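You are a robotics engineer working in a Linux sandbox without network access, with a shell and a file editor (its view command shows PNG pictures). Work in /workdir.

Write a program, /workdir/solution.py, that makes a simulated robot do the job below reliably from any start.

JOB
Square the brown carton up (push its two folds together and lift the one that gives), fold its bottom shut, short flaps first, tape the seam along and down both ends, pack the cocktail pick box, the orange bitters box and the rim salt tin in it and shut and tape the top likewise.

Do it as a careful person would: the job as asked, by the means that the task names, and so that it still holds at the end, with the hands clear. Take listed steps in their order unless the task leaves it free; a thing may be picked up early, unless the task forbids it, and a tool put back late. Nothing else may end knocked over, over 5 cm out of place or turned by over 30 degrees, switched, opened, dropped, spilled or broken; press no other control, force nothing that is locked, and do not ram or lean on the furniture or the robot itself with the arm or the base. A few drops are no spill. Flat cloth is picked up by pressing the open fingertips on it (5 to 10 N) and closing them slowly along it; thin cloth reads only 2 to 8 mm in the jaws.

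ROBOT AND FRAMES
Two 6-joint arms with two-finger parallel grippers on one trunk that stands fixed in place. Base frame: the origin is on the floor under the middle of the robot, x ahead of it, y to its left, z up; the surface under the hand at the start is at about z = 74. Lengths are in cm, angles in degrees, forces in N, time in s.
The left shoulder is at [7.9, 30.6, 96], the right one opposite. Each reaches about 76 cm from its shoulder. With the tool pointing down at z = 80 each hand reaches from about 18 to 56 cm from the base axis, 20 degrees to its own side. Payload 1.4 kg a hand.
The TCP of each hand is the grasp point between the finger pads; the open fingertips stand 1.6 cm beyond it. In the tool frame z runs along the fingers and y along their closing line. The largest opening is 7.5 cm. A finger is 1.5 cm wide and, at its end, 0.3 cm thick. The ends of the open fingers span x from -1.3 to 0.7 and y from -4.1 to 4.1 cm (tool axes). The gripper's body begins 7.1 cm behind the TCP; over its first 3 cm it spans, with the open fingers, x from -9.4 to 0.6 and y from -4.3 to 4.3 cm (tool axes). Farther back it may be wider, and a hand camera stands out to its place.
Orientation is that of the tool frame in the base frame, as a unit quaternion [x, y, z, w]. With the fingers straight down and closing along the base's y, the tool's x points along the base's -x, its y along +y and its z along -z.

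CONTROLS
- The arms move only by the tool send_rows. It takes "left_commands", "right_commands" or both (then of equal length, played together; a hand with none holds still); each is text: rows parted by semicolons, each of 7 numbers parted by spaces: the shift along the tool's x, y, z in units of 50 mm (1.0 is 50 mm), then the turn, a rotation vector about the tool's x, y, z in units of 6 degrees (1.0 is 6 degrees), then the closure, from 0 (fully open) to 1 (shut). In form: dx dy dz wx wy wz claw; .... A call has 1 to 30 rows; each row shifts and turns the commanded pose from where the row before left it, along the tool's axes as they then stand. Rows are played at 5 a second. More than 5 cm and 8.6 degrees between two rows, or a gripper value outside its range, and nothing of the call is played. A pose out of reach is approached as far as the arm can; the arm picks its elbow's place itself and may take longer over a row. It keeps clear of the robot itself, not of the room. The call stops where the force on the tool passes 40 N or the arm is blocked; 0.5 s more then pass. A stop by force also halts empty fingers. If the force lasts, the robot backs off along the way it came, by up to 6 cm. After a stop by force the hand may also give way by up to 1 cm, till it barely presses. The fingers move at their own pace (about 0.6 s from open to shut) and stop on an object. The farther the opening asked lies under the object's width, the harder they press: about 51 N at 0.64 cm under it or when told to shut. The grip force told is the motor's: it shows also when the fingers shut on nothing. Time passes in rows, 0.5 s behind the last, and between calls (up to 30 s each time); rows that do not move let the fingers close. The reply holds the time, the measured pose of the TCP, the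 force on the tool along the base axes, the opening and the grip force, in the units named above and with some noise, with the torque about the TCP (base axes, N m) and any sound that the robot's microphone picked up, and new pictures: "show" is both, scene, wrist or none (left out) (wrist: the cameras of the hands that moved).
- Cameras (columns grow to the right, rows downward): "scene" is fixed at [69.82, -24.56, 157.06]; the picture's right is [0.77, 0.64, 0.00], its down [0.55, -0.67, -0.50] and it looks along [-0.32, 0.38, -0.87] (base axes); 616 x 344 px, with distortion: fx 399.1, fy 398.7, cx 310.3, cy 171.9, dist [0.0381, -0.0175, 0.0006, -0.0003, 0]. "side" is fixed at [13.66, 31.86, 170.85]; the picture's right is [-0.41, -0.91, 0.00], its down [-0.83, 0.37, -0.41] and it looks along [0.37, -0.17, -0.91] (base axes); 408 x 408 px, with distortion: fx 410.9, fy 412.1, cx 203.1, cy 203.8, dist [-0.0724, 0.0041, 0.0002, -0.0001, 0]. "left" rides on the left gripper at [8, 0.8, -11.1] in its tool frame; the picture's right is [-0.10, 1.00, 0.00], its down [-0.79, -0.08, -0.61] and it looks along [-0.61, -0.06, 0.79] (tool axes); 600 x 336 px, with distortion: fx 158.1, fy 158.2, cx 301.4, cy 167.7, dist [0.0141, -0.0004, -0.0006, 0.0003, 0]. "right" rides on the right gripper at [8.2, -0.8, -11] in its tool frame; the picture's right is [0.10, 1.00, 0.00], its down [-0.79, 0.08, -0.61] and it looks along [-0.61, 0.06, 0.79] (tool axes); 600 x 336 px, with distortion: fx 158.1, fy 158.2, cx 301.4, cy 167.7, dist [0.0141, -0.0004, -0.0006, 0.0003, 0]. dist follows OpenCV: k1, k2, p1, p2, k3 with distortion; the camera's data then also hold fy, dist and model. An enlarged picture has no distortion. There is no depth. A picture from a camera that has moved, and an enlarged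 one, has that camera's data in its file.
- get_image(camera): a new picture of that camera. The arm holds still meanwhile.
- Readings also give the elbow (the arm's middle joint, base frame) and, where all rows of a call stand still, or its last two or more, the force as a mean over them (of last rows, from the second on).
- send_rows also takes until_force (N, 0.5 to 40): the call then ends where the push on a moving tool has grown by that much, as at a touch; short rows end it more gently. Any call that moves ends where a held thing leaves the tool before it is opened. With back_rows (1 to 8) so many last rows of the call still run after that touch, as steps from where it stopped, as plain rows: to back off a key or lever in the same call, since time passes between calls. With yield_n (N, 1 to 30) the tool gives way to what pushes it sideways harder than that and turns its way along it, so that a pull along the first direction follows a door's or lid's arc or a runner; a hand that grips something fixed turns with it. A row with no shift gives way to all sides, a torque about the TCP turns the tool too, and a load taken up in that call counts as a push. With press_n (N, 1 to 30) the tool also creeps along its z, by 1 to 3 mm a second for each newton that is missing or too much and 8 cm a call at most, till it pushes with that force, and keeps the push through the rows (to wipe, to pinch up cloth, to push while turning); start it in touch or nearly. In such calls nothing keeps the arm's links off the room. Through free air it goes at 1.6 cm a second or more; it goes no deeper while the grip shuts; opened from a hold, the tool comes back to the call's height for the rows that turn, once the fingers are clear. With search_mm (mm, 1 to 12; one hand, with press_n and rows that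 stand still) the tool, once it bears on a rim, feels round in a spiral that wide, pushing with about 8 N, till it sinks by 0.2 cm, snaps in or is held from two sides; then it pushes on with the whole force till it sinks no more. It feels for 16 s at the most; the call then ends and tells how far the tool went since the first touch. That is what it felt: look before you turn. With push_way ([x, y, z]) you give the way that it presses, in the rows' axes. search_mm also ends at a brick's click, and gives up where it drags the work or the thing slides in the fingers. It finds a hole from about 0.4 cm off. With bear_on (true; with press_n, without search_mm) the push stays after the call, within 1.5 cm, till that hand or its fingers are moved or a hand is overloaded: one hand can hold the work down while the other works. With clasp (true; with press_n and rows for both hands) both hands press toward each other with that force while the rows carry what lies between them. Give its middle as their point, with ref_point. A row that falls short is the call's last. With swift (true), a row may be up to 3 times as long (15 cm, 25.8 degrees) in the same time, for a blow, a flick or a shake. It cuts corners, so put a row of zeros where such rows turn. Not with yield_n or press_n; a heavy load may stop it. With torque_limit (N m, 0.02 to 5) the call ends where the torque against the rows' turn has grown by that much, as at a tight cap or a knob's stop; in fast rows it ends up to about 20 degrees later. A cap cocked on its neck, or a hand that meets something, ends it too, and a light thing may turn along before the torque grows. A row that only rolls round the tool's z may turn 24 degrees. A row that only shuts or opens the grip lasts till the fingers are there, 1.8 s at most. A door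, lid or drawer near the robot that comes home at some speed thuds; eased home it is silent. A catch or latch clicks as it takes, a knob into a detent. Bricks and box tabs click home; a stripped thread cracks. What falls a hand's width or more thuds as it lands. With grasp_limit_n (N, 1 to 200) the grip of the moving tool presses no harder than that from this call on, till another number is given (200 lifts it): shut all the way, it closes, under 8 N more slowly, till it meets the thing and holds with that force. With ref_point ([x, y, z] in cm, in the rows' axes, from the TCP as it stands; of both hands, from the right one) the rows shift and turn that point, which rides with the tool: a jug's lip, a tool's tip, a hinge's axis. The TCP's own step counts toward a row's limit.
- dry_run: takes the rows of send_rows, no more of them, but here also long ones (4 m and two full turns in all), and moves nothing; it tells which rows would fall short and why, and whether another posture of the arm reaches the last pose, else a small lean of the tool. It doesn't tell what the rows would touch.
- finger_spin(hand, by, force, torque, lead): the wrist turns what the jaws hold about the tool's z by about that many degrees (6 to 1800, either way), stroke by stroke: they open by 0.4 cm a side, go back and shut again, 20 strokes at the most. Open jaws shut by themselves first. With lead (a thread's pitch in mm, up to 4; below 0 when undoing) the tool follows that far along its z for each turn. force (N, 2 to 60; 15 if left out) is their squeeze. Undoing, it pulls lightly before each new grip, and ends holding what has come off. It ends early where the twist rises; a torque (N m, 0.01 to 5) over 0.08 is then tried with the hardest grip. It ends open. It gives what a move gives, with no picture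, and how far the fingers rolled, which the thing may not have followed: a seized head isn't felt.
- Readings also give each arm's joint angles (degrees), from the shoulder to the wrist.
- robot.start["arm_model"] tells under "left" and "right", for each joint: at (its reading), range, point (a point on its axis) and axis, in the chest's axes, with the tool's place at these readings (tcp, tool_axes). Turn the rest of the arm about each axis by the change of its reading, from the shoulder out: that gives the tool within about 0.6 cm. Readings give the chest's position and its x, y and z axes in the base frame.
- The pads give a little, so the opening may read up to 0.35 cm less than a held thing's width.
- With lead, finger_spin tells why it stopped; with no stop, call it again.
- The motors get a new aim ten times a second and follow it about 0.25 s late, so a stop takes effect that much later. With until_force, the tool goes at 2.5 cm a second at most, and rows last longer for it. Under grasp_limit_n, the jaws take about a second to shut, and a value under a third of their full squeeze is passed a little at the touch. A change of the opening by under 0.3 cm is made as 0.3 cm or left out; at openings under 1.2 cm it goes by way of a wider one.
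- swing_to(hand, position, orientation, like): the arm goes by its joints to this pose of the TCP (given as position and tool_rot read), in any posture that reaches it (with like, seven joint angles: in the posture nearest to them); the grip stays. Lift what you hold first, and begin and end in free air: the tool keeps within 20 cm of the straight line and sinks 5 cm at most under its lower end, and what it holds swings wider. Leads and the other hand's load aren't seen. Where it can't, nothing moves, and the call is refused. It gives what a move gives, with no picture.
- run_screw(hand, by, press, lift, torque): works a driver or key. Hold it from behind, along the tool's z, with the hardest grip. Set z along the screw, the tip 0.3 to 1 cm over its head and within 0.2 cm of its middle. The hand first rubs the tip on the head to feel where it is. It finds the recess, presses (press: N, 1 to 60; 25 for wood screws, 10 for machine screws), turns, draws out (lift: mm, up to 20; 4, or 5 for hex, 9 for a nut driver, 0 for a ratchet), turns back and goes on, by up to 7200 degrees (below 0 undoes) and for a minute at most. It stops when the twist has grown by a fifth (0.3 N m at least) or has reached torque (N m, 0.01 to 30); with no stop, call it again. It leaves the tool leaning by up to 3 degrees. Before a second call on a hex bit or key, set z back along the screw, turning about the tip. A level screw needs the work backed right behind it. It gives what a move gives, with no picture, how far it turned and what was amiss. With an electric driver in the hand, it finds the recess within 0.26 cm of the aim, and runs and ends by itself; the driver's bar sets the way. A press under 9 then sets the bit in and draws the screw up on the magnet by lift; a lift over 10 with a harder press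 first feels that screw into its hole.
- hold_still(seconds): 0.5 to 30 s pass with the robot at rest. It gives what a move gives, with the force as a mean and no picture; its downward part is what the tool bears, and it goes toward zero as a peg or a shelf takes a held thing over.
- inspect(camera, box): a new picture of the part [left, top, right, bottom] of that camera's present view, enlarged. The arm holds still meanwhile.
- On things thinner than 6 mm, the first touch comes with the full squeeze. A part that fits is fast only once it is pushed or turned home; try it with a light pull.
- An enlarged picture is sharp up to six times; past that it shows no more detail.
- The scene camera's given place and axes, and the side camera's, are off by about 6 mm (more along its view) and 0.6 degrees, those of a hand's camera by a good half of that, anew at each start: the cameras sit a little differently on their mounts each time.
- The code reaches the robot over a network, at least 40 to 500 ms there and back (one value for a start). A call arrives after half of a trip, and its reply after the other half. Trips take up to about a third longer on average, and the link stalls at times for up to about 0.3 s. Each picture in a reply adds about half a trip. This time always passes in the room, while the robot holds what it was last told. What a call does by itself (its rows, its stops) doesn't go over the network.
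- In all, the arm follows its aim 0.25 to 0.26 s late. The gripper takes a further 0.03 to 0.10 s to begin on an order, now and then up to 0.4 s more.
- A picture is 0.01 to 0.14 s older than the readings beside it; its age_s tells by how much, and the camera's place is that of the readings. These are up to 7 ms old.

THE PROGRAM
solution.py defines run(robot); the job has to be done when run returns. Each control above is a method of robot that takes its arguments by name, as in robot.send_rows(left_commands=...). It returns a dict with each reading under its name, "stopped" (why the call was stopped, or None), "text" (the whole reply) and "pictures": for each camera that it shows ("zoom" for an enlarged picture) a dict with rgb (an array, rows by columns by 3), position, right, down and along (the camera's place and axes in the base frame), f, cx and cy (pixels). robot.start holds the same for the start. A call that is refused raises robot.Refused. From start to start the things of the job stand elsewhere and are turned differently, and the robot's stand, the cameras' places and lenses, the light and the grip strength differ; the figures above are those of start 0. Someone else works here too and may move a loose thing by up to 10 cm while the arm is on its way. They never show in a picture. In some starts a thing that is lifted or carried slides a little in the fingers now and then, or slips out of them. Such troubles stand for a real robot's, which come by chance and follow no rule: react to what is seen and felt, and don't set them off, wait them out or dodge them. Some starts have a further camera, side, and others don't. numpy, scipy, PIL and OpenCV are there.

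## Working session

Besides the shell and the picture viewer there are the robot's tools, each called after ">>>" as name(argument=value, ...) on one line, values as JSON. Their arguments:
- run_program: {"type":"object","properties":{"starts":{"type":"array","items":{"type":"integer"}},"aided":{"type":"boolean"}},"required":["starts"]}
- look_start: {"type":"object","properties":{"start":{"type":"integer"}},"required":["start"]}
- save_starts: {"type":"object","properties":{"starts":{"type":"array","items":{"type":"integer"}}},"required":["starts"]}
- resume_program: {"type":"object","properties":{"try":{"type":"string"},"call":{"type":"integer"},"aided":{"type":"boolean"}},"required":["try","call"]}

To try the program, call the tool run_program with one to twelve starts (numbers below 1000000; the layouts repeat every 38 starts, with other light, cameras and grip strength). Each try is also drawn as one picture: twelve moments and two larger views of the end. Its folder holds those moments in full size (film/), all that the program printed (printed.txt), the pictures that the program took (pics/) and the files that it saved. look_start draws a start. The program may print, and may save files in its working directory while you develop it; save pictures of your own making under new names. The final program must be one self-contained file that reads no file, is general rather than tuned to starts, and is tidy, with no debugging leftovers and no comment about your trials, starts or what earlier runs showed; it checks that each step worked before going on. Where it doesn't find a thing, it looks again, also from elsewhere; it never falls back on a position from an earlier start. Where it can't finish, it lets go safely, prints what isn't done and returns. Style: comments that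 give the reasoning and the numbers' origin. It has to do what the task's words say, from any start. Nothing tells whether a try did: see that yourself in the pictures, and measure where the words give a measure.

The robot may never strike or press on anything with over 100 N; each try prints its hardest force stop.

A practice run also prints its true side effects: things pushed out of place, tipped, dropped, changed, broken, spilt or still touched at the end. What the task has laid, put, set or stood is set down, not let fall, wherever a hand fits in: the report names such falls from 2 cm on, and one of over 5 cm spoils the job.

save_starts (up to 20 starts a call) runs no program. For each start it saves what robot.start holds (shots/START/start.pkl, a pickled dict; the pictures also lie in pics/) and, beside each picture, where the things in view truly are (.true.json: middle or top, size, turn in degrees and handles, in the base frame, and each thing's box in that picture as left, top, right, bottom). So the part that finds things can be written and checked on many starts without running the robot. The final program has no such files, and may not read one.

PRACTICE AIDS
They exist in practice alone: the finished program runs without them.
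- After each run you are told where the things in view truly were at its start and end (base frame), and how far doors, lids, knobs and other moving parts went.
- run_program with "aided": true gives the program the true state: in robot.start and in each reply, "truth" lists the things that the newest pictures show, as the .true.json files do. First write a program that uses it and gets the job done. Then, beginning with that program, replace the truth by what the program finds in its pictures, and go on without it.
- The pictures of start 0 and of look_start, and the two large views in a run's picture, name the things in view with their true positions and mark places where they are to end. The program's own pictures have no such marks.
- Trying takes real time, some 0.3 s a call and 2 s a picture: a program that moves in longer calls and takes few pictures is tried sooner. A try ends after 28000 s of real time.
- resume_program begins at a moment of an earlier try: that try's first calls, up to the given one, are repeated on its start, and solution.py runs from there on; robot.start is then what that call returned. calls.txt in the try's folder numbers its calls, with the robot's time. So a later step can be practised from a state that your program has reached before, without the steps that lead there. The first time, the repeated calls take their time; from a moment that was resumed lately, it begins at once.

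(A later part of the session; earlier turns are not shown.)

```bash
cd /workdir/dev && cat ../src/i_carton.py ../src/j_square.py; ./W 079_start57 66 124
```

```text
# ---------------------------------------------------------------- keeping track of the carton

def set_carton(bench, frame=None, **folds):
    """Note where the carton is and how it is folded (the arguments of carton_model)."""
    bench.folds.update(folds)
    bench.models[CARTON] = carton_model(**bench.folds)
    if frame is not None:
        bench.poses[CARTON] = frame


def turn_frame(bench, turn):
    """Count the carton's walls from its other side, if the turn is 180 degrees."""
    set_carton(bench, bench.poses[CARTON] @ rz(turn), upper=np.roll(bench.folds["upper"], turn // 90))


def pictures(bench):
    return [bench.rig.view(camera) for camera in (*bench.rig.seats, *HANDS)]


def look(bench, flaps=(), skew=1., alternatives=()):
    """Find the carton anew, with the angles of these upper flaps; skew is the doubt about its squareness.

    The alternatives are other ways in which it may stand or be folded. A flap seen against the
    carton has no outline, so an alternative has to match clearly better than what is expected.
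    """
    views, others, results = pictures(bench), bench.solids(CARTON), []
    spread = [2, 2, 8, skew] + [10 if i in flaps else .01 for i in range(4)]

    def try_out(frame, opening, upper, lower, doubt=.05):
        x, share, count = fit(lambda x: moved(slid(frame, x), carton_model(opening + x[3], upper + x[4:], lower)),
                              spread, views, others)
        results.append((share * (count > 40) - doubt, slid(frame, x), dict(opening=opening + x[3], upper=upper + x[4:], lower=lower)))

    states = [{"frame": bench.poses[CARTON], **bench.folds, **change} for change in (dict(doubt=0), *alternatives)]
    for state in states:
        try_out(**state)
    toppled = [states[0] | dict(frame=resting(bench, bench.poses[CARTON] @ turned(turn)), doubt=.05) for turn in quarter_turns(bench)]
    for state in states + toppled:
        if max(map(first, results)) < .55:
            level = pose(r=state["frame"][:3, :3])
            model = moved(level, carton_model(state["opening"], state["upper"], state["lower"]))
            for guess in guesses(model, views, place(state["frame"]), 22, range(-88, 89, 8), others):
                try_out(**state | dict(frame=guess @ level))
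    if flaps:  # every fold gets its turn in the place that was found
        found = max(results, key=first)[1]
        for state in states:
            try_out(**state | dict(frame=found))
    share, frame, folds = max(results, key=first)
    note('look', vec(*map(first, results)) * 10, (place(frame) - place(bench.poses[CARTON]))[:2], folds['opening'], folds['upper'][list(flaps)], cerr(frame, folds['opening']))
    if share < .35:
        raise Trouble("the carton does not look as it should")
    set_carton(bench, frame, **folds)
    return views


def lowest(frames, points):
    return at(frames, points)[..., 2].min(-1)


def resting(bench, frame):
    return shift(0, 0, TABLE - lowest(frame, edge_points(bench.models[CARTON]))) @ frame


def quarter_turns(bench):
    """The rotation vectors, in the carton's frame, that lay it on each of its upright faces."""
    up, inward = bench.poses[CARTON][2, :3], [EZ, -EZ] + [wall_frame(i, bench.folds["opening"])[:3, 0] for i in range(4)]
    return [unit(np.cross(way, up)) * np.degrees(np.arccos(way @ up)) for way in inward if abs(way @ up) < .5]


def upright(bench):
    return bench.poses[CARTON][2, 2] > .5


def braced(bench):
    """Until flaps are folded in, a few newtons shear the carton."""
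    return max(*bench.folds["upper"], *bench.folds["lower"]) > 60


def spots(bench, frame, turns):
    """Places where the carton, level as in this frame and turned by the turns, stands free; roomy and near ones first."""
    for room in (2, 1):
        x, y, turn = choices(np.arange(20, 63, 1.5 * room), np.arange(-45, 46, 1.5 * room), turns)
        frames = shift(x, y, frame[2, 3]) @ rz(turn) @ pose(r=frame[:3, :3])
        frames = frames[np.argsort(norm(place(frames) - place(frame)) + np.abs(wrap(turn)) / 8)]
        frames = frames[steady(bench, frames)]
        yield from frames[carton_room(bench, frames) > room]


def steady(bench, frames):
    return gaps(at(frames, edge_points(bench.models[CARTON][:4])[::4]), bench.off_table).min(-1) > 0


def carton_room(bench, frames, model=None):
    return gaps(at(frames, edge_points(model or bench.models[CARTON])[::5]), bench.solids(CARTON) + bench.walls + TRUNK).min(-1)


def best_of(candidates, judges, good=.85):
    """The candidate whose worst merit is highest, and that merit. The longer the search, the less counts as good."""
    best, judges = (None, ENOUGH), list(judges)
    for tried, candidate in enumerate(candidates):
        worst = 1
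        for judge in judges:
            worst = min(worst, judge(candidate))
            if worst <= best[1]:
                judges.insert(0, judges.pop(judges.index(judge)))  # it is likely to turn down the next one too
                break
        else:
            best = candidate, worst
        if best[1] >= max(good - tried / 4000, ENOUGH + .1):
            break
    return best


def best_plan(bench, stroke, frames, hands=HANDS, **options):
    """The merit of the best plan for either hand, and that plan, in a tuple."""
    plans = [plan for hand in hands for plan in bench.plans(hand, stroke, frames, **options)[:1]]
    best = max(plans, key=lambda plan: plan.merit + plan.liking, default=None)
    return (best.merit, (best,)) if best else (-1, ())


def both_plans(bench, strokes, frames, most=60):
    """The merit of the best plans for the left and the right hand's stroke, and those plans."""
    right = bench.plans(RIGHT, strokes[1], frames, most=most)
    return best_pair(right and bench.plans(LEFT, strokes[0], frames, most=most), right)


def begin(bench, planner, what, **doubts):
    """Bring the hands to the carton, and see that it has stayed put meanwhile. Returns their plans."""
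    for _ in range(3):
        frame = bench.poses[CARTON]
        merit, plans = planner(frame)
        if not plans:
            raise Trouble(f"the hands cannot get at the carton to {what}")
        note(what, merit, [plan.hand for plan in plans])
        bench.ready(*plans)
        look(bench, **doubts)
        change = bench.poses[CARTON] @ inv(frame)
        if max(norm(place(change @ t) - place(t)) for _, t in moved(frame, bench.models[CARTON])) < 1.2:
            for plan in plans:
                plan.frames = change @ plan.frames
            return plans
        bench.back_out([plan.hand for plan in plans])
    raise Trouble("the carton does not stay put")


# ---------------------------------------------------------------- carrying the carton

CARRYING = np.array([0, 1] + 11 * [2] + [1, 0])  # step by step: clear of the carton, at it, holding it


def tips_at(x, y, z, turn):
    """The tool, turned so, with the fingertips at that point."""
    return shift(x, y, z) @ turn @ pose(-TIP)


@functools.cache
def gripping_turns():
    """The turns in which shut fingers hold on a wall whose normal is x, and how they are liked.

    The pads grip it head on, and the fingers' backs at a flat angle. In between, the smooth nails slide on it.
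    """
    around, slant, toward = np.hstack([choices(range(0, 360, 30), [13], range(0, 360, 30)),
                                       choices(range(0, 360, 15), (48, 55, 62), (65, 90, 115, 245, 270, 295))])
    return rx(around) @ ry(slant - 90) @ rz(toward) @ DOWN, (slant < 45) / 15 - np.abs(slant - 55) / 1000


def pinch(bench, wall, point, scenes):
    """Press a wall, level with the point. From about 15 N on, the tips dig into the card and the wrists give way sideways."""
    (turns, liking), frame = gripping_turns(), wall_frame(wall, bench.folds["opening"])
    across = unit(place(frame))
    touch = place(frame) + point - across * (point @ frame[:3, 0]) / (across @ frame[:3, 0])
    force = (7 if braced(bench) else 4.5) + 1.2 * len(bench.packed)
    tools = [pose(touch, frame[:3, :3]) @ tips_at(-gap, 0, 0, turns) for gap in (2.5, .35, .35)]
    return Stroke(table_of(tools)[:, CARRYING], scenes, forces=np.outer(CARRYING == 2, -force * across), liking=liking)


def carrier(bench, turn=np.zeros(3)):
    """The planner for carrying the carton between both hands from one frame to another.

    It is pinched toward the side that is to be on top, so that its own weight swings it by the
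    turn. Friction stops the swing short; so the carton lands as if it rolled over an edge.
    """
    model, points = bench.models[CARTON], edge_points(bench.models[CARTON])
    before, after, beyond_ = (bench.poses[CARTON] @ turned(np.outer((0, 1, 1.07 if braced(bench) else .97), turn)))[:, 2, :3]
    point = beyond_ * (4.8, 7.5, 3.2)
    swings = pose(point) @ turned(-np.outer(np.interp(range(len(CARRYING)), (3, 9), (1, 0)), turn)) @ pose(-point)
    walls = [wall for wall in range(4) if np.abs([before, after] @ wall_frame(wall, bench.folds["opening"])[:3, 0]).max() < .5]
    pinches = {wall: pinch(bench, wall, point, [moved(swing, model) for swing in swings]) for wall in walls}

    def plan(start, goal):
        held, back = start @ inv(swings[0]), start[:3, :3] @ after * (1, 1, 0)
        way = np.concatenate([[held], between(held, pose(3.5 * back) @ goal, 7)])
        for height in (1.5, 7):
            lifted = shift(0, 0, np.maximum.accumulate(TABLE + height - lowest(way @ swings[3:-4], points))) @ way
            if carton_room(bench, lifted @ swings[3:-4]).min() > min(1, carton_room(bench, start) - .1):
                landing = pose(2.5 * back + 1.5 * EZ) @ goal
                frames = np.concatenate([3 * [held], lifted, [landing], 3 * [shift(0, 0, -.15) @ goal]])
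                return max([both_plans(bench, (pinches[wall], pinches[(wall + 2) % 4]), frames) for wall in walls], key=liked)
        return -1, ()
    return plan


def carry(bench, planner):
    plans = begin(bench, planner, "carry it")
    with bench.attempt(plans):
        bench.play(plans, STEPS[:3], speed=3)
        note(ctruth())
        bench.play(plans, STEPS[3:-3], speed=7)
        note(ctruth())
        bench.play(plans, STEPS[-3:-2], speed=4)
        bench.play(plans, STEPS[-2:], speed=4)
    start, goal = bench.poses[CARTON], resting(bench, plans[0].frames[-1])
    set_carton(bench, goal)
    look(bench, skew=5, alternatives=[dict(frame=start)])


def next_stop(bench, carrying, goal):
    """Where the wrists cannot turn the carton as far as the goal in one go, it is set down on the way."""
    frame = bench.poses[CARTON]
    legs = [lambda stop: carrying(frame, stop)[0], lambda stop: carrying(stop, goal)[0]]
    if legs[0](goal) > .3:
        return goal
    stops = list(itertools.islice(spots(bench, between(frame, goal, 2)[0], range(-40, 41, 5)), 1500))
    stop, _ = best_of(stops, legs, .6)
    return best_of(stops, legs[:1], FAIR)[0] if stop is None else stop


def position(bench, planning):
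    """Unless a step can be done where the carton is, carry it to where it can. planning(bench) is its planner."""
    for _ in range(5):
        frame, planner, carrying = bench.poses[CARTON], planning(bench), carrier(bench)
        if (merit := planner(frame)[0]) > FAIR:
            break
        goal, better = best_of(spots(bench, frame, range(-90, 91, 10)),
                               [lambda goal: planner(goal)[0], lambda goal: carrying(goal, goal)[0] + .2], .7)
        note('position', merit, better, goal is not None and (place(goal)[:2], round(heading(goal, 1) - 90), round(heading(frame, 1) - 90)))
        if goal is None or better < merit + .1:
            break
        if (stop := next_stop(bench, carrying, goal)) is None:
            break
        carry(bench, lambda start: carrying(start, stop))
    return planning(bench)


def tipping(bench):
    """The planner for a quarter turn that raises the end which is to be shut; about the carton's length, if that does it."""
    frame = bench.poses[CARTON]
    turns = [turn for turn in quarter_turns(bench) if (frame @ turned(turn) - frame)[2, 2] > .5]
    carriers = [(turned(turn), carrier(bench, turn)) for turn in [turn for turn in turns if abs(turn[1]) > 45] or turns]

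    def plan(start):
        goals = [(carrying, resting(bench, start @ turn)) for turn, carrying in carriers]
        return max([carrying(start, goal) for carrying, goal in goals if steady(bench, goal) and carton_room(bench, goal) > 1],
                   key=liked, default=(-1, ()))
    return plan


def stand_up(bench):
    for _ in range(6):
        if upright(bench):
            return
        carry(bench, position(bench, tipping))
    raise Trouble("the carton does not stand up")


# ---------------------------------------------------------------- squaring up
# These strokes are laid out on the table under the carton's lower long wall, with y along the
# flat carton. Its left fold lies on the table; the right one stands 0.6 cm off it, and gives.

RIGHT_CREASE = vec(0, -10.5, THICK)
BLUNT, STOP = 48, 135  # from which opening on a fold is too blunt to wedge in open jaws, and how far the carton opens
FEELING, SETTING, RELEASE = 1, 7, 4  # the step that feels the table, the steps that set the tips in the folds, and those of letting go
TIP_CORNERS = np.array([(x, y, 0) for x in (-.6, .6) for y in (-.3, .3)])
SIDE = {LEFT: 1, RIGHT: -1}
LEADING = {hand: TIP + (.6, -.3 * SIDE[hand], 0) for hand in HANDS}


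def in_the_fold(hand, y, z, yaw, pitch, lean, roll=0):
    """The tool with a corner of its tip in the middle of a fold."""
    side = SIDE[hand]
    return shift(0, y, z) @ ry(pitch) @ rz(side * yaw) @ rx(-side * lean) @ DOWN @ rz(-side * roll) @ pose(-LEADING[hand])


def folds_at(opening):
    """Where the folds are, as (y, z). Past square, the carton rocks up on its right crease."""
    left = RIGHT_CREASE + at(rx(max(opening - 90, 0)), 21 * EY)
    right = RIGHT_CREASE + at(rx(-min(opening, 90)), -15 * EY)
    return left[1:], right[1:]


def pointed_turns(hand):
    """The turns in which one corner of the tip leads, and the others leave room for the groove of the fold as it turns."""
    turns = np.array(choices(range(-30, 61, 15), range(-75, 31, 15), (28, 36, 45, 55), range(-30, 61, 15)))
    _, y, z = at(in_the_fold(hand, 0, 0, *turns), TIP + TIP_CORNERS).T
    behind, ridges = SIDE[hand] * y, at(in_the_fold(hand, 0, 0, *turns), RIDGES)
    pointed = (np.sort(behind, 0)[1] > .15) & (angle(SIDE[hand] * ridges[..., 1], ridges[..., 2]).min(1) > 16)
    return turns[:, pointed & (z.min(0) > -.4) & ((z + {LEFT: 1.2, RIGHT: .7}[hand] * behind).min(0) > -.01)]


def forked_turns():
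    """The turns in which the right hand's open fingers are one above the other, the upper one a little ahead."""
    turns = np.array(choices((-15, 10, 30, 50), range(-45, 16, 15), (48, 58, 68), (-25, 0, 25, 50)))
    x, y, z = in_the_fold(RIGHT, 0, 0, *turns)[:, :3, 1].T
    return turns[:, (np.abs(x) < .45) & (np.abs(angle(y, z) - 28) < 12)]


def stages(start):
    return [opening for opening in (10, 20, 35, 50, 70, 90, 105, 120, STOP) if opening > start + 3]


@functools.cache
def squeeze(hand, start, higher):
    """Push on the folds, lift the right one, and follow the folds as they near each other.

    The flat walls are only 0.3 cm out of line, so it gives only to a hard push just between its two
    layers. The right tip is set so much higher than its fold should be. Once that has given, it is lifted ahead
    of its arc, so that the carton hangs between the tips and both push straight into their grooves.
    Heights up to 0 count from touching the table. A blunt right fold is taken by the open jaws.
    The creases spring back by a third, so the carton is pressed to its stop.
    """
    forked, openings = start >= BLUNT, SETTING * [start] + stages(start) + [120, 105, 90, 90]
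    lefts, rights = np.array([folds_at(opening) for opening in openings]).transpose(1, 0, 2)
    pushes = np.interp(openings, (10, 20, 35, 120, STOP), (np.interp(start, (3, 8), (24, 13)), 10, 6, 5, 10))
    pushes[:SETTING - 1], pushes[-RELEASE:] = (0, 0, 0, 0, 0, 1), 0
    lefts[-1], rights[-1] = (13.5, 3), (-14, 17.5)
    lefts[:SETTING] = [(11.7, 3), (11.7, -1.1), (11.7, .9), (11.1, .9)] + 3 * [(11, 0)]
    if forked:
        rights += [(np.interp(opening, (50, 70, 90), (1.8, .9, .3)), -.6) for opening in openings]
        rights[:5] += np.outer((5, 5, 5, 3, 1.5), (-cos(start / 2), sin(start / 2)))
    else:
        rights[:, 1] += np.interp(openings, (start + 8, start + 18, 70, 90), (0, 1, 1.2, 0))
        rights[:SETTING] = [(-26.7, 3), (-26.7, -1.1)] + [rights[0] + (y, higher) for y in (-1.2, -.8, -.5, 1, .5)]
    turns = forked_turns() if forked and hand == RIGHT else pointed_turns(hand)
    floor = -at(in_the_fold(hand, 0, 0, *turns), TIP + TIP_CORNERS)[..., 2].min(1)
    table, tools, scenes, forces = pose(ahead_of_middle(start)) @ inv(LYING), [], [], []
    for opening, push, *tips in zip(openings, pushes, lefts, rights):
        mine, other = tips[::SIDE[hand]]
        z = mine[1] + floor if mine[1] <= 0 else np.maximum(mine[1], floor + .15)  # a tip that is pushed along the table jams
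        tools.append(table @ in_the_fold(hand, mine[0], z, *turns))
        rocked = pose(RIGHT_CREASE) @ rx(max(opening - 90, 0)) @ pose(-RIGHT_CREASE)
        scenes.append(moved(table @ rocked @ LYING @ pose(-ahead_of_middle(opening)), carton_model(opening)))
        bearing = .2 * (mine[1] <= 0) * EZ  # on the table, lest the tip ride up
        forces.append(push * (vec(0, *unit(other - mine)) - bearing) @ LYING[:3, :3])
    return Stroke(table_of(tools), scenes, 2.6 * (forked and hand == RIGHT), forces, LEADING[hand], 4 + 2 * forked,
                  turns[1] / 300 - turns[3] / 300 - np.abs(turns[2] - 45) / 100)


def feel_table(bench, plans):
    """Correct the plans by the height at which their fingertips seem to be when they touch the table."""
    probes = aloft = [copy.copy(plan) for plan in plans]
    for rise in [1.7] + 7 * [-.21]:
        for probe in aloft:
            probe.frames = shift(0, 0, rise) @ probe.frames
        if aloft:
            bench.play(probes, [FEELING], speed=4)
        aloft = [probe for probe in aloft if bench.rig.upward_force(probe.hand) < 7]  # the joints' friction shows as up to 4 N
    for plan in plans:
        error = lowest(bench.rig.tool(plan.hand), TIP + TIP_CORNERS) + bench.rig.upward_force(plan.hand) / 200 - TABLE  # the links give
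        note('felt', plan.hand, error, bench.rig.reply[plan.hand + '_ft_force'])
        if abs(error) > .9:
            raise Blocked("a fingertip does not meet the table where it should")
        plan.frames = shift(0, 0, error) @ plan.frames


@functools.cache
def drag(hand, opening):
    """The pads at the fingers' ends press the carton flat, and take it along."""
    turn, clear = any_way([13]), 3.5 + 15 * sin(opening)
    way, x, y = choices(range(len(turn)), (-9, -4, 0, 4, 9), (6, 13))
    heights = np.array([clear] + 8 * [.9] + [clear])
    return Stroke(table_of([inv(LYING) @ tips_at(x, SIDE[hand] * y, z, turn[way.astype(int)]) for z in heights]),
                  len(heights) * [carton_model(2)], forces=np.outer(-7 * (heights < 2), LYING[2, :3]), liking=(y - np.abs(x)) / 60)


def gape(bench):
    """The carton's opening, for planning. It comes pressed flat to 2 degrees."""
    return 2 if bench.folds["opening"] < 3 else min(bench.folds["opening"], 90)


def opened(bench, frame, opening):
    """The carton's frame once it has opened that far, with its lower wall where it is."""
    return frame @ pose(ahead_of_middle(bench.folds["opening"]) - ahead_of_middle(opening))


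def squeezing(bench, frame, higher=0.):
    merit, plans = both_plans(bench, [squeeze(hand, gape(bench), higher) for hand in HANDS], frame)
    room = min(carton_room(bench, opened(bench, frame, opening), carton_model(opening)) for opening in (45, 90))
    return min(merit, room / 1.5), plans


def dragging(bench, start, goal):
    way = between(start, goal, 7)
    if carton_room(bench, way).min() < min(.8, carton_room(bench, start) - .1):
        return -1, ()
    return both_plans(bench, [drag(hand, gape(bench)) for hand in HANDS], np.concatenate([[start, start], way, [goal]]))


def slide_clear(bench):
    """Slide the carton to where both hands can get at its folds, if they cannot here."""
    for _ in range(3):
        frame = bench.poses[CARTON]
        if (merit := squeezing(bench, frame)[0]) > FAIR:
            return
        goal, better = best_of(spots(bench, frame, range(-50, 51, 10)),
                               [lambda goal: squeezing(bench, goal)[0], lambda goal: dragging(bench, frame, goal)[0] + .2])
        note('slide', merit, better, place(frame), goal is not None and (place(goal), wrap(heading(goal, 1) - heading(frame, 1))))
        if goal is None or better < merit + .15:
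            return
        plans = begin(bench, lambda start: dragging(bench, start, goal), "slide it")
        with bench.attempt(plans):
            bench.play(plans, STEPS[:2], speed=4)
            bench.follow(plans, STEPS[2:-1])
            bench.play(plans, STEPS[-2:])
        set_carton(bench, plans[0].frames[-1])
        look(bench, skew=bench.folds["opening"] / 2, alternatives=[dict(frame=frame)])


def has_opened(bench, opening):
    """Tell whether the carton is seen to be about that far open between the tips."""
    def model(x):
        return moved(opened(bench, bench.poses[CARTON], opening + x[6]) @ nudge(x), carton_model(opening + x[6]))

    x, share, _ = fit(model, (1, 2, 2, 5, 4, 4, 8), pictures(bench), bench.solids(CARTON), (2.5, 1.5, .8, .4, .3))
    note('opened', opening, share, x, ctruth())
    return share > .4 and abs(x[6]) < 18


def open_out(bench, higher, seconds):
    """One try at squeezing the lying carton open. If it rises as one plate or a tip slips off, it is lowered again."""
    halts = [(step, opening) for step, opening in enumerate(stages(gape(bench)), SETTING) if opening in (35, 70, STOP)]
    plans = begin(bench, lambda frame: squeezing(bench, frame, higher), "square it up", skew=.01)
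    with bench.attempt(plans):
        feel_table(bench, [plan for plan in plans if not plan.stroke.widths.any()])
        for (done, _), (step, opening) in itertools.pairwise([(FEELING, 0)] + halts):
            bench.play(plans, STEPS[done + 1:step + 1], speed=4.5)
            if opening < STOP and not has_opened(bench, opening):
                bench.play(plans, [*range(step, FEELING, -1), 0], speed=4)
                break
        else:
            bench.rig.robot.hold_still(seconds=seconds)  # the creases set with time
            note(ctruth())
            bench.play(plans, STEPS[-RELEASE:], speed=7)
    look(bench, skew=10, alternatives=[dict(frame=opened(bench, bench.poses[CARTON], opening), opening=opening) for opening in (88, 15, 40, 65)])


def square_up(bench):
    seconds = 3
    for higher in (0, .2, 0, -.2, .1, -.35, .4, -.1):
        if bench.folds["opening"] < 50:
            slide_clear(bench)
        open_out(bench, higher, seconds)
        if bench.folds["opening"] > 80:
            return
        if bench.folds["opening"] > 65:
            seconds = min(3 * seconds, 30)
    raise Trouble("the carton does not open")
66 cocktail pick box 0.52
66 rim salt tin 0.51
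66 orange bitters box 0.67
66 tape gun 0.61
66 == s1 square the carton up 147s cpu 12
66 square it up 1.00 
81 felt left -0.05 [-3.4, 3.2, 9.1]
81 felt right -0.11 [-0.7, -4.2, 7.8]
87 opened 35 0.92 [ 0.4 -0.4 -0.2 -1.4 0.5 -0.6 5.3] |C 45.5 10.4 74.4 y -67.0 t 1 W 41
92 opened 70 0.74 [ 3. 0.3 -0. -1.2 0.1 8.4 -5.7] |C 45.5 9.8 76.4 y -67.0 t 7 W 66
95 |C 47.5 12.6 81.5 y -74.0 t 45 W 26
100 look [ 0. 0.9 2.1 1.3 2.2 4.6 1. 1.4 4.7 2.2 0.5 -0.5 -0.5 1.1 -0.5 1.7 0.9 2.3 4.4 1.6 2.1 4.1 2.3 0.9 2.9 0.5 1. -
100 square it up 1.00 
106 look [ 2.5 2.5 2.2 2.4 1.5 -0.5 1.1 0.3 1.2 1.4 0.4 -0.5 0.7] [0.8 0.9] 46.96 5.1 |C 48.1 16.5 74.2 y -74.0 t 0 W 7
106 MISHAP Trouble('the carton does not look as it should') look:1370 < begin:1455 < open_out:1750 < square_up:1770
112 look [ 3.2 1.8 2.2 3.2 1.5 0.6 0.8 -0.5 0.6 1. 0.4 1.4 0. ] [1.1 0.5] 41.37 3.2 |C 48.1 16.5 74.2 y -74.0 t 0 W 7
112 MISHAP Trouble('the carton does not look as it should') look:1370
116 look [ 3.3 1.8 2.1 3.3 1.5 0.7 0.8 -0.5 0.6 1.1 0.3 0.9 -0.5] [1.1 0.5] 41.42 3.2 |C 48.1 16.5 74.2 y -74.0 t 0 W 7
116 MISHAP Trouble('the carton does not look as it should') look:1370
120 look [ 3.1 1.7 2.2 3.1 1.6 0.6 0.7 -0.5 0.6 1.1 0.4 0.9 0. ] [1. 0.5] 41.36 3.2 |C 48.1 16.5 74.2 y -74.0 t 0 W 7
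120 MISHAP Trouble('the carton does not look as it should') look:1370
120 GAVE UP square the carton up the carton does not look as it should
```

```bash
cd /workdir/dev && ./C 079_start57 84 96; ./X 079_start57 84 96; ./G 079_start57 600 | grep '^100 look'; cat ../src/z_job.py; ./V 079_start57 88-92,96-100 24
```

```text
88 41.5,20.0,75.1 F0,2,-3 50.9,-3.2,89.2 F3,0,0 C 45.5,9.8,76.4 y-67.0 t7 W66 
93 44.6,13.6,90.3 F0,0,-1 47.7,3.4,90.4 F4,1,0 C 47.6,12.6,81.5 y-74.0 t45 W26 
94 44.7,13.1,90.9 F0,0,-1 47.5,3.5,90.4 F0,-2,-1 C 47.5,12.6,81.5 y-74.0 t45 W26 
95 44.7,13.1,90.9 F-1,0,-1 47.5,3.5,90.4 F1,0,0 C 47.5,12.6,81.5 y-74.0 t45 W26 
96 39.7,23.2,76.9 F1,0,-1 51.4,-2.5,91.3 F-1,0,0 C 47.3,16.3,78.6 y-77.0 t25 W21 
88 l [ 0.4 15.   0.3] r [ 0.4 11.9  0.5] D 27.96 z 75.3 89.2 raised 90 W65 F0,2,-3 F3,0,0
93 l [ 3.1 -2.3  0.4] r [ 3.   1.8 -0.6] D 9.94 z 90.4 90.4 raised 90 W25 F0,0,-1 F4,1,0
94 l [ 3.1 -3.1  0.8] r [ 3.1  1.7 -0.4] D 9.28 z 91.1 90.5 raised 90 W26 F0,0,-1 F0,-2,-1
95 l [ 3.1 -3.1  0.8] r [ 3.1  1.7 -0.4] D 9.28 z 91.1 90.5 raised 90 W26 F-1,0,-1 F1,0,0
96 l [ 6.5 12.  -0.4] r [ 0.8 12.3 -0.9] D 30.90 z 77.0 91.3 raised 90 W21 F1,0,-1 F-1,0,0
100 look [ 0. 0.9 2.1 1.3 2.2 4.6 1. 1.4 4.7 2.2 0.5 -0.5 -0.5 1.1 -0.5 1.7 0.9 2.3 4.4 1.6 2.1 4.1 2.3 0.9 2.9 0.5 1. -0.5 0.8 0.7 0.9 0.7 -0.5] [0.5 6.7] 46.96 [] 4.8 |C 47.3 16.3 78.6 y -77.0 t 25 W 21 b 0 0 0 0 t -1 0 1 0


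# ---------------------------------------------------------------- the job

JOB = [("find the things", survey),
       ("square the carton up", square_up),
       ("fold its bottom shut", fold_shut),
       ("tape the bottom", tape_seam),
       ("turn it over", turn_over),
       *[(f"pack the {name}", functools.partial(put_in, name=name)) for name in GOODS],
       ("fold its top shut", fold_shut),
       ("tape the top", tape_seam),
       ("put the tape gun back", put_gun_back)]


def persist(bench, step):
    """Do a step, taking stock after each mishap. Returns the last mishap if it cannot be done."""
    mishap = None
    for _ in range(4):
        try:
            if mishap and step is not survey:
                empty_hands(bench)
                bench.draw_back()
                look(bench)
            step(bench)
            return None
        except (Trouble, bench.rig.robot.Refused) as reason:
            note('MISHAP', repr(reason), where())
            mishap = reason
    return mishap


def run(robot):
    bench = Bench(Rig(robot))
    for done, (_, step) in enumerate(JOB):
        if mishap := persist(bench, step):
            with contextlib.suppress(Trouble, robot.Refused):
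                empty_hands(bench)
            print(f"Stopped: {mishap}. Not done: " + "; ".join(what for what, _ in JOB[done:]))
            break
    if CARTON in bench.poses:
        bench.draw_back()
```

View /workdir/view/p.png

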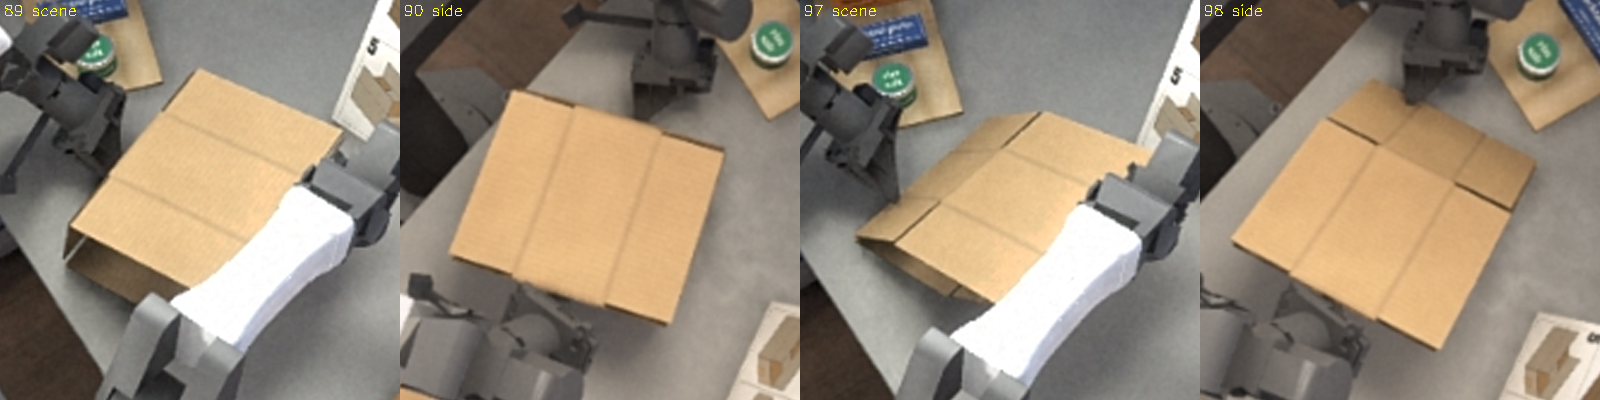

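```bash
cd /workdir/dev && for r in ../runs/079_*; do echo $r; ./G $(basename $r) 400 | awk '/== s1/{p=1} /== s2/{p=0} p' | grep -E "opened|^[0-9]+ \|C|BLOCK|MISHAP|slide " | sed -E 's/ b [-0-9 ]+ t [-0-9 ]+$//; s/\|C [-0-9.]+ [-0-9.]+ /|/; s/ y [-0-9.]+//; s/opened//' | head -12| tr '\n' ';' ; echo; done
```

```text
../runs/079_start41
66 slide -1.43 1 [ 29.8 -21.1 81.8] (([ 32. , -24. , 81.8]), (40.0));66 slide it 1.00 ;106  35 0.34 [ 0.4 -1.4 0.7 -1.2 -5. -0.8 -6. ] |74.2 t 0 W 4;112 slide -0.73 1 [ 30.3 -26.9 81.8] (([ 32. , -27. , 81.8]), (10.0));112 slide it 1.00 ;150  35 0.92 [ 0.4 -0.4 0.1 -0.8 0.7 -1.6 4.3] |74.4 t 1 W 39;155  70 0.95 [ 0.9 -1.4 0. -0.9 -0.4 -2.8 7.8] |75.0 t 3 W 77;158 |81.5 t 43 W 135;
../runs/079_start54
66 slide -1 1 [35.2 23. 81.8] (([35. , 24. , 81.8]), (-20.0));66 slide it 1.00 ;106  35 0.88 [ 0.4 -0.3 0.4 0.3 -0.4 -0.3 4.5] |74.3 t 1 W 40;111  70 0.81 [ 0.7 -1.2 0.7 0.3 -0.6 -1.9 8. ] |74.8 t 2 W 78;114 |81.6 t 45 W 135;
../runs/079_start55
115 slide -1.63 0.92 [29.7 -4.4 81.8] (([32. , -3. , 81.8]), (-20.0));115 slide it 1.00 ;152  35 0.75 [ 4.6 2.6 -0.1 -0.3 -1.2 15. -33.2] |77.0 t 15 W 2;158 slide 0.42 0.96 [31.8 -1.7 81.8] (([32. , -3. , 81.8]), (0.0));158 slide it 1.00 ;165 slide it 1.00 ;201  35 0.71 [ 0.2 -0.6 -0.2 0.2 0. -1.5 5.7] |74.5 t 2 W 40;206  70 0.81 [ 0.9 -1. -0.2 0.4 0.8 -0.7 6.6] |75.0 t 1 W 77;209 |81.4 t 44 W 135;
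../runs/079_start57
87  35 0.92 [ 0.4 -0.4 -0.2 -1.4 0.5 -0.6 5.3] |74.4 t 1 W 41;92  70 0.74 [ 3. 0.3 -0. -1.2 0.1 8.4 -5.7] |76.4 t 7 W 66;95 |81.5 t 45 W 26;106 MISHAP Trouble('the carton does not look as it should') look:1370 < begin:1455 < open_out:1750 < square_up:1770;112 MISHAP Trouble('the carton does not look as it should') look:1370;116 MISHAP Trouble('the carton does not look as it should') look:1370;120 MISHAP Trouble('the carton does not look as it should') look:1370;
../runs/079_start60
85  35 0.92 [ 0.4 -0.3 0.3 -0.5 -0.6 -0.5 2.9] |74.4 t 1 W 38;90  70 0.89 [ 0.6 -1.2 0.4 -1. -0.3 -2.9 5.4] |74.7 t 3 W 76;92 |81.6 t 44 W 135;
../runs/079_start62
86  35 0.84 [ 4.6 2.6 -0.5 0.3 0.6 13.6 -33.1] |76.7 t 14 W 2;111  35 0.86 [ 0.4 -0.1 -0.1 0. 0.4 -0. 2.4] |74.3 t 0 W 39;116  70 0.96 [ 0.4 -1. 0.3 -0.4 -0.4 -2. 8.7] |74.6 t 2 W 78;119 |81.3 t 43 W 135;
../runs/079_start63
84  35 0.77 [ 4.8 3. -0.3 0.6 1.2 14.3 -34. ] |76.8 t 14 W 2;110  35 0.81 [ 0.4 0. -0.1 0.2 0.1 0.1 2.6] |74.4 t 1 W 39;115  70 0.84 [ 0.6 -0.8 0.1 -1.6 -0.4 -2.4 7.9] |74.7 t 2 W 78;118 |81.2 t 43 W 135;
../runs/079_start66
78 slide -1 0.83 [ 33.1 -32. 81.8] (([ 35. , -28.5, 81.8]), (40.0));78 slide it 0.63 ;99 slide 0.42 1 [ 35.4 -29.1 81.8] (([ 35. , -30. , 81.8]), (10.0));99 slide it 1.00 ;139  35 0.86 [ 0.4 -0.4 0.2 -1.3 0.2 -1.3 5.8] |74.5 t 2 W 41;144  70 0.85 [ 0.9 -1.1 -0.1 -0.6 -0.8 -1.7 7.3] |75.2 t 1 W 77;146 |81.4 t 42 W 135;
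../runs/079_start69
83  35 0.94 [ 0.4 -0.5 0. -1.1 -0.2 -1. 4.1] |74.4 t 1 W 40;88  70 0.81 [ 0.7 -1.2 0.3 -1.5 -0.4 -1.6 7.1] |74.8 t 2 W 77;91 |81.4 t 43 W 135;
../runs/079_start70
64 slide -1 1 [ 37.1 -11. 81.8] (([44. , -9. , 81.8]), (10.0));64 slide it 1.00 ;103  35 0.84 [ 4.8 3. -0.1 1.1 -1.3 15.1 -34.5] |76.8 t 14 W 2;125  35 0.85 [ 0.2 0.1 0. -0.2 -0.1 0.2 -15.3] |74.2 t 0 W 20;130  70 0.33 [ 0.1 0. 0.1 -0.7 -2. 1.1 -3.6] |74.2 t 0 W 20;154  35 0.81 [ 0. -0.4 -0.1 -0. -0.1 -1.5 6.4] |74.4 t 1 W 40;159  70 0.82 [ 0.8 -1.1 -0.8 -2. -1.5 -1.5 7.4] |75.0 t 2 W 77;161 |81.4 t 43 W 135;
../runs/079_start72
65 slide -1 1 [47.9 5.6 81.8] (([47. , 6. , 81.8]), (-10.0));65 slide it 1.00 ;105  35 0.83 [ 0.3 -0.2 0.1 -0.2 -0.6 0.1 3.9] |74.3 t 1 W 39;110  70 0.85 [ 0.6 -1.1 0.2 -1.1 -0.4 -2.1 6.9] |74.8 t 1 W 77;112 |81.4 t 44 W 135;
../runs/079_start75
83  35 0.92 [ 0.3 -0.3 0.1 -0.7 -0.3 -0.4 3.6] |74.4 t 1 W 39;88  70 0.83 [ 0.5 -1. 0.2 -0.9 -0.4 -1.2 5.7] |74.6 t 2 W 76;91 |81.5 t 44 W 135;
```

```bash
cd /workdir/dev && ./G 079_start63 260 | awk '$1>=118 && $1<=215' | cut -c1-230; echo; ./G 079_start63 200 | awk '$1>=316 && $1<=460' | grep -v "look" | cut -c1-150 | head -50
```

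```text
118 |C 43.2 8.0 81.2 y -58.0 t 43 W 135 b 0 0 0 0 t 0 0 0 0
123 look [1.9 8.2 3.6 7.3 4.1] [-3.6 5.6] 92.16 [] 0.2 |C 42.1 9.4 74.2 y -56.0 t 0 W 91 b 0 0 0 0 t 0 0 0 0
123 == s2 fold its bottom shut 284s cpu 14
123 carry it 1.00 
129 look [8.2] [-0. -0.] 92.14 [] 0.1 |C 42.1 9.4 74.2 y -56.0 t 0 W 91 b 0 0 0 0 t 0 0 0 0
130 |C 41.0 11.0 74.3 y -57.0 t 1 W 77 b 0 0 0 0 t 0 0 0 0
131 |C 39.9 12.3 74.2 y -61.0 t 0 W 78 b 0 0 0 0 t 0 0 0 0
137 look [0. 5.5] [ 0.1 -1.1] 101.47 [] 6.0 |C 39.9 12.3 74.2 y -61.0 t 0 W 78 b 0 0 0 0 t 0 0 0 0
137 carry it 1.00 
143 look [ 4.9 5.2 4. 3. 2.1 0.6 -0.5 2.8 2.2 -0.5 0.9 1.1 2.3 2.5 2.7 -0.5 2.6 2.5 2.7 -0.5 -0.5] [ 0.4 -0.8] 101.49 [] 6.8 |C 39.9 12.3 74.2 y -60.0 t 0 W 75 b 0 0 0 0 t 0 0 0 0
144 |C 40.6 11.0 74.2 y -59.0 t 0 W 66 b 0 0 0 0 t 0 0 0 0
145 |C 40.1 11.1 74.2 y -60.0 t 0 W 77 b 0 0 0 0 t 0 0 0 0
151 look [ 0. 5.3 2.6 0. 2.9 1.7 5.3 3.3 2.8 1.3 5.3 3.3 2.8 1.3 1.9 -0.5 0.5 -0.5 8.1 3.7 2.5 0.9] [-1.6 1.9] 103.04 [] 0.2 |C 40.1 11.1 74.2 y -60.0 t 0 W 77 b 0 0 0 0 t 0 0 0 0
151 carry it 1.00 
157 look [8.3] [0. 0.] 103.17 [] 0.2 |C 40.1 11.1 74.2 y -60.0 t 0 W 77 b 0 0 0 0 t 0 0 0 0
158 |C 39.9 11.2 74.2 y -60.0 t 0 W 77 b 0 0 0 0 t 0 0 0 0
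160 |C 48.0 15.2 86.8 y -69.0 t 90 W 74 b 0 0 0 0 t 0 0 0 0
166 look [8.8 1.4] [-0.6 0.1] 108.10 [] 0.1 |C 46.2 14.0 86.6 y -73.0 t 90 W 72 b 0 0 0 2 t 0 0 0 0
166 position 0.27 0.43 (([41., 9.]), 38, 18)
166 carry it 1.00 
172 look [7.3] [-0.1 -0. ] 108.26 [] 0.2 |C 46.2 14.0 86.6 y -73.0 t 90 W 72 b 0 0 0 2 t 0 0 0 0
173 |C 46.3 13.8 86.6 y -74.0 t 90 W 72 b 0 0 0 1 t 0 0 0 0
174 |C 45.4 14.9 88.2 y -54.0 t 91 W 72 b 0 0 0 1 t 0 0 0 0
180 look [8.9 8.5] [ 0.2 -0.2] 108.06 [] 0.2 |C 45.4 14.9 86.6 y -54.0 t 90 W 72 b 0 0 0 1 t 0 0 0 0
180 position 0.43 0.43 (([41., 9.]), 37, 37)
180 fold it 0.43 
188 look [8.7] [ 0. -0.] 108.37 [] 0.2 |C 45.4 14.9 86.6 y -54.0 t 90 W 72 b 0 0 0 1 t 0 0 0 0
190 follow 2 [0.4 0. ] [0.2 0. ] |C 45.4 14.9 86.6 y -54.0 t 90 W 72 b 0 0 0 1 t 1 0 0 0
191 follow 3 [0.1 0.8] [0.2 0.3] |C 45.4 14.8 86.6 y -54.0 t 90 W 72 b 0 0 0 1 t 9 0 0 0
192 follow 4 [0.7 0.6] [0.1 0.7] |C 45.7 14.6 86.6 y -55.0 t 90 W 72 b 0 0 0 1 t 13 0 -2 0
193 follow 5 [0.6 1.1] [0.2 0.9] |C 45.9 14.6 86.6 y -55.0 t 90 W 72 b 0 0 0 1 t 24 0 -5 0
194 follow 6 [0.3 2.3] [0.2 1.1] |C 46.7 14.3 86.6 y -57.0 t 90 W 81 b 0 0 1 1 t 41 0 -5 0
195 follow 7 [0.2 2.3] [0.2 1.3] |C 46.8 14.2 86.6 y -58.0 t 90 W 84 b 0 0 1 1 t 56 0 -4 0
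196 follow 8 [0.3 1.8] [0.2 1.4] |C 46.9 14.3 86.6 y -58.0 t 90 W 86 b 0 0 1 1 t 68 0 -3 0
197 follow 9 [0.4 1.3] [0.2 1.5] |C 46.9 14.3 86.6 y -58.0 t 90 W 87 b 0 0 2 1 t 83 0 -2 0
198 follow 10 [0.3 1.1] [0.2 1.6] |C 47.0 14.3 86.6 y -58.0 t 90 W 87 b 0 0 2 1 t 96 0 -2 0
199 follow 11 [0.1 1.2] [0.2 1.8] |C 46.9 14.5 86.6 y -58.0 t 90 W 87 b 0 0 2 1 t 109 0 -2 0
200 follow 12 [0.1 1.3] [0.3 1.9] |C 46.8 14.7 86.6 y -56.0 t 90 W 87 b 0 0 1 1 t 121 0 -1 0
201 follow 13 [0.5 1.5] [0.2 1.8] |C 47.0 15.4 86.7 y -53.0 t 90 W 87 b 0 0 1 1 t 135 0 -1 0
202 follow 14 [0.6 2.5] [0.2 1.6] |C 47.0 16.5 86.7 y -47.0 t 90 W 86 b 0 0 1 1 t 143 0 -1 0
203 follow 15 [0.8 3.6] [0. 1.5] |C 46.8 16.9 86.8 y -46.0 t 90 W 85 b 0 0 1 1 t 155 0 -1 0
204 |C 46.8 16.9 86.8 y -46.0 t 90 W 85 b 0 0 1 1 t 155 0 -1 0
209 look [8. 8.6 8. 8. 8.6 8.1] [0.8 2.4] 92.47 [95.5] 0.3 |C 47.1 17.1 86.6 y -44.0 t 90 W 87 b - 0 1 1 t 100 0 -1 0
209 position -1 0.69 (([41., 9.]), -4, 46)
209 carry it 1.00 

316 == s3 tape the bottom 787s cpu 55
316 position -1 0.99 (([41., 9.]), 77, -13)
316 carry it 1.00 
324 |C 48.8 7.5 86.7 y -103.0 t 90 W 87 b 0 0 1 1 t 93 92 53 53
326 |C 47.4 13.1 87.7 y -59.0 t 86 W 87 b 0 0 1 1 t 93 92 53 53
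332 position -1 0.75 (([41., 9.]), 71, 31)
332 carry it 0.89 
340 |C 47.8 13.4 86.7 y -60.0 t 90 W 87 b 0 0 1 1 t 93 92 53 53
342 |C 43.1 16.7 88.1 y -16.0 t 91 W 87 b 0 0 1 1 t 93 92 53 53
348 fetch tape gun -1 0.94 (([0., 0., 0.]), (-60.0))
348 take tape gun 1.00 right
354 locate tape gun 0.76 1 -0.1
367 locate tape gun 0.81 1 0.1
367 take tape gun 1.00 right
373 locate tape gun 0.81 1 0.2
377 tape it 0.92 
386 heard rip
387 heard rip
388 heard rip, rip, rip
391 heard rip, rip
392 heard rip, rip, rip
393 heard rip, rip, rip
398 heard rip, rip
398 [True, True, True, True] |C 43.1 16.2 86.6 y -17.0 t 90 W 88 b 0 - - 5 t 93 92 90 90
399 heard snap
412 tape ratio [np.float32(1.56), np.float32(1.58)]
412 take tape gun 1.00 right
416 locate tape gun 0.67 1 0.9
420 tape it 0.91 
430 heard rip
431 heard rip
432 heard rip, rip
435 heard rip, rip, rip
436 heard rip, rip, rip
437 heard rip, rip, rip
442 heard rip, rip
442 [True, True, True, True] |C 43.0 16.0 86.6 y -17.0 t 90 W 88 b 0 - - 6 t 93 92 90 90
443 heard rip, snap
456 tape ratio [np.float32(1.57), np.float32(1.57)]
456 == s4 turn it over 1295s cpu 71
456 position 0.44 1 (([41., 9.]), 62, 72)
456 carry it 1.00 
```

```bash
cd /workdir/dev && ./C 079_start63 124 160; cat Y; for r in ../runs/079_*; do ./G $(basename $r) 400 | awk '/== s2/{p=1} /fold it [01]/{p=0} p' | grep -E "^[0-9]+ \|C" | sed -E 's/ b [-0-9 ]+ t [-0-9 ]+$//; s/\|C [-0-9.]+ [-0-9.]+ /|/; s/ y [-0-9.]+//; s/opened//' | head -12| tr '\n' ';' ; echo; done
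```

```text
124 32.0,18.8,82.0 F-1,0,0 50.1,-1.6,91.6 F-3,-1,0 C 42.1,9.4,74.2 y-56.0 t0 W91 
125 32.0,18.8,82.0 F0,0,0 46.5,-3.3,82.4 F0,0,1 C 42.1,9.4,74.2 y-56.0 t0 W91 
130 33.3,16.9,82.3 F-3,1,0 45.1,-1.4,82.0 F0,-3,0 C 41.0,11.0,74.3 y-57.0 t1 W77 
131 34.6,17.1,92.1 F0,0,0 45.0,-0.0,92.3 F0,-1,0 C 39.9,12.3,74.2 y-61.0 t0 W78 
132 36.9,18.5,90.4 F-1,-1,1 47.3,1.3,90.7 F-3,-1,0 C 39.9,12.3,74.2 y-61.0 t0 W78 
133 35.0,20.5,89.8 F1,0,0 49.8,-1.1,90.0 F-4,-1,0 C 39.9,12.3,74.2 y-61.0 t0 W78 
138 32.2,18.1,81.9 F0,0,1 49.8,-1.1,90.0 F-5,0,0 C 39.9,12.3,74.2 y-60.0 t0 W75 
139 32.2,18.1,81.9 F0,0,0 46.0,-4.5,82.0 F1,1,-1 C 39.9,12.3,74.2 y-60.0 t0 W75 
144 34.3,15.7,82.1 F-2,2,0 44.8,-3.3,82.3 F0,-3,0 C 40.6,11.0,74.2 y-59.0 t0 W66 
145 35.3,16.0,91.8 F0,-1,1 44.9,-2.3,92.3 F0,0,0 C 40.1,11.1,74.2 y-60.0 t0 W77 
146 37.5,17.2,90.1 F-1,-1,0 46.8,-1.0,90.7 F-3,0,0 C 40.1,11.1,74.2 y-60.0 t0 W77 
147 35.9,19.0,89.8 F2,0,-2 49.5,-3.5,89.8 F-3,0,0 C 40.1,11.1,74.2 y-60.0 t0 W77 
152 36.7,22.3,81.6 F1,0,1 49.5,-3.5,89.8 F-3,0,0 C 40.1,11.1,74.2 y-60.0 t0 W77 
153 36.7,22.3,81.6 F0,0,1 50.8,-0.3,82.0 F0,0,1 C 40.1,11.1,74.2 y-60.0 t0 W77 
158 38.0,20.5,81.9 F0,2,0 48.4,1.7,81.7 F3,-1,-2 C 39.9,11.2,74.2 y-60.0 t0 W77 
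159 37.9,20.3,95.4 F0,2,1 48.1,1.8,95.6 F1,0,0 C 48.9,15.6,90.8 y-69.0 t91 W74 
160 37.3,20.1,91.4 F0,0,0 47.3,1.4,91.8 F0,0,0 C 48.0,15.2,86.8 y-69.0 t90 W74 
#!/usr/bin/env python3
"""Y run from to: fingertips in the true carton's frame (x across, y along, z up the walls)"""
import sys;sys.path.insert(0,'/workdir/dev')
from lib import *
calls,_=pickle.load(open(sorted(glob.glob('/workdir/runs/'+sys.argv[1]+'/calls.pkl'))[-1],'rb'));b=load(sys.argv[1]+'/end.pkl')
np.set_printoptions(precision=1)
for n,k,r in calls:
    if 'left_position' not in r or not int(sys.argv[2])<=n<=int(sys.argv[3]) or k=='get_image': continue
    T={t['name'][13:]:t for t in r.get('truth',[]) if t['name'].startswith('brown carton')};b.rig.reply=r
    if not('left wall' in T and 'right wall' in T): print(n,'?');continue
    l,rr=T['left wall'],T['right wall'];c=(vec(*l['centre'])+rr['centre'])/2;y=unit(vec(*l['centre'])-rr['centre']);z=unit(vec(*l['axis']));z=unit(z-y*(y@z));K=pose(c,np.column_stack([np.cross(y,z),y,z]))
    print(n,'mid',c,'up',K[2,:3],*[at(inv(K)@b.rig.tool(h),TIP) for h in HANDS],'w',*[at(b.rig.tool(h),TIP) for h in HANDS],*['F%d,%d,%d'%tuple(r[h+'_ft_force']) for h in HANDS])
170 |74.2 t 0 W 90;171 |87.3 t 88 W 81;
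126 |74.2 t 0 W 90;127 |83.2 t 43 W 90;140 |74.2 t 0 W 89;141 |86.8 t 81 W 89;
221 |74.2 t 0 W 89;222 |83.3 t 2 W 89;235 |74.2 t 0 W 88;236 |83.2 t 2 W 90;249 |74.2 t 0 W 89;251 |83.1 t 4 W 89;264 |74.2 t 0 W 89;265 |75.7 t 0 W 102;278 |74.2 t 0 W 89;280 |82.9 t 7 W 88;293 |74.2 t 0 W 87;294 |75.4 t 2 W 87;

104 |74.2 t 0 W 89;106 |87.9 t 90 W 89;119 |86.6 t 90 W 87;121 |88.3 t 91 W 87;
131 |74.2 t 0 W 90;133 |83.7 t 49 W 90;146 |C y None t None W 77;147 |C y None t None W 62;160 |75.1 t 5 W 63;162 |74.2 t 0 W 74;175 |74.2 t 0 W 74;177 |74.2 t 0 W 78;190 |74.2 t 0 W 79;191 |86.4 t 80 W 92;
130 |74.3 t 1 W 77;131 |74.2 t 0 W 78;144 |74.2 t 0 W 66;145 |74.2 t 0 W 77;158 |74.2 t 0 W 77;160 |86.8 t 90 W 74;173 |86.6 t 90 W 72;174 |88.2 t 91 W 72;
158 |74.2 t 0 W 90;159 |75.6 t 1 W 77;172 |74.2 t 0 W 78;173 |75.5 t 1 W 84;186 |74.2 t 0 W 85;187 |87.3 t 90 W 82;
103 |74.2 t 0 W 89;105 |85.1 t 59 W 89;
173 |74.2 t 0 W 89;175 |87.9 t 91 W 83;
124 |74.2 t 0 W 90;126 |86.9 t 80 W 101;139 |86.6 t 90 W 96;140 |88.1 t 90 W 96;
103 |74.2 t 0 W 90;104 |86.8 t 81 W 90;
```

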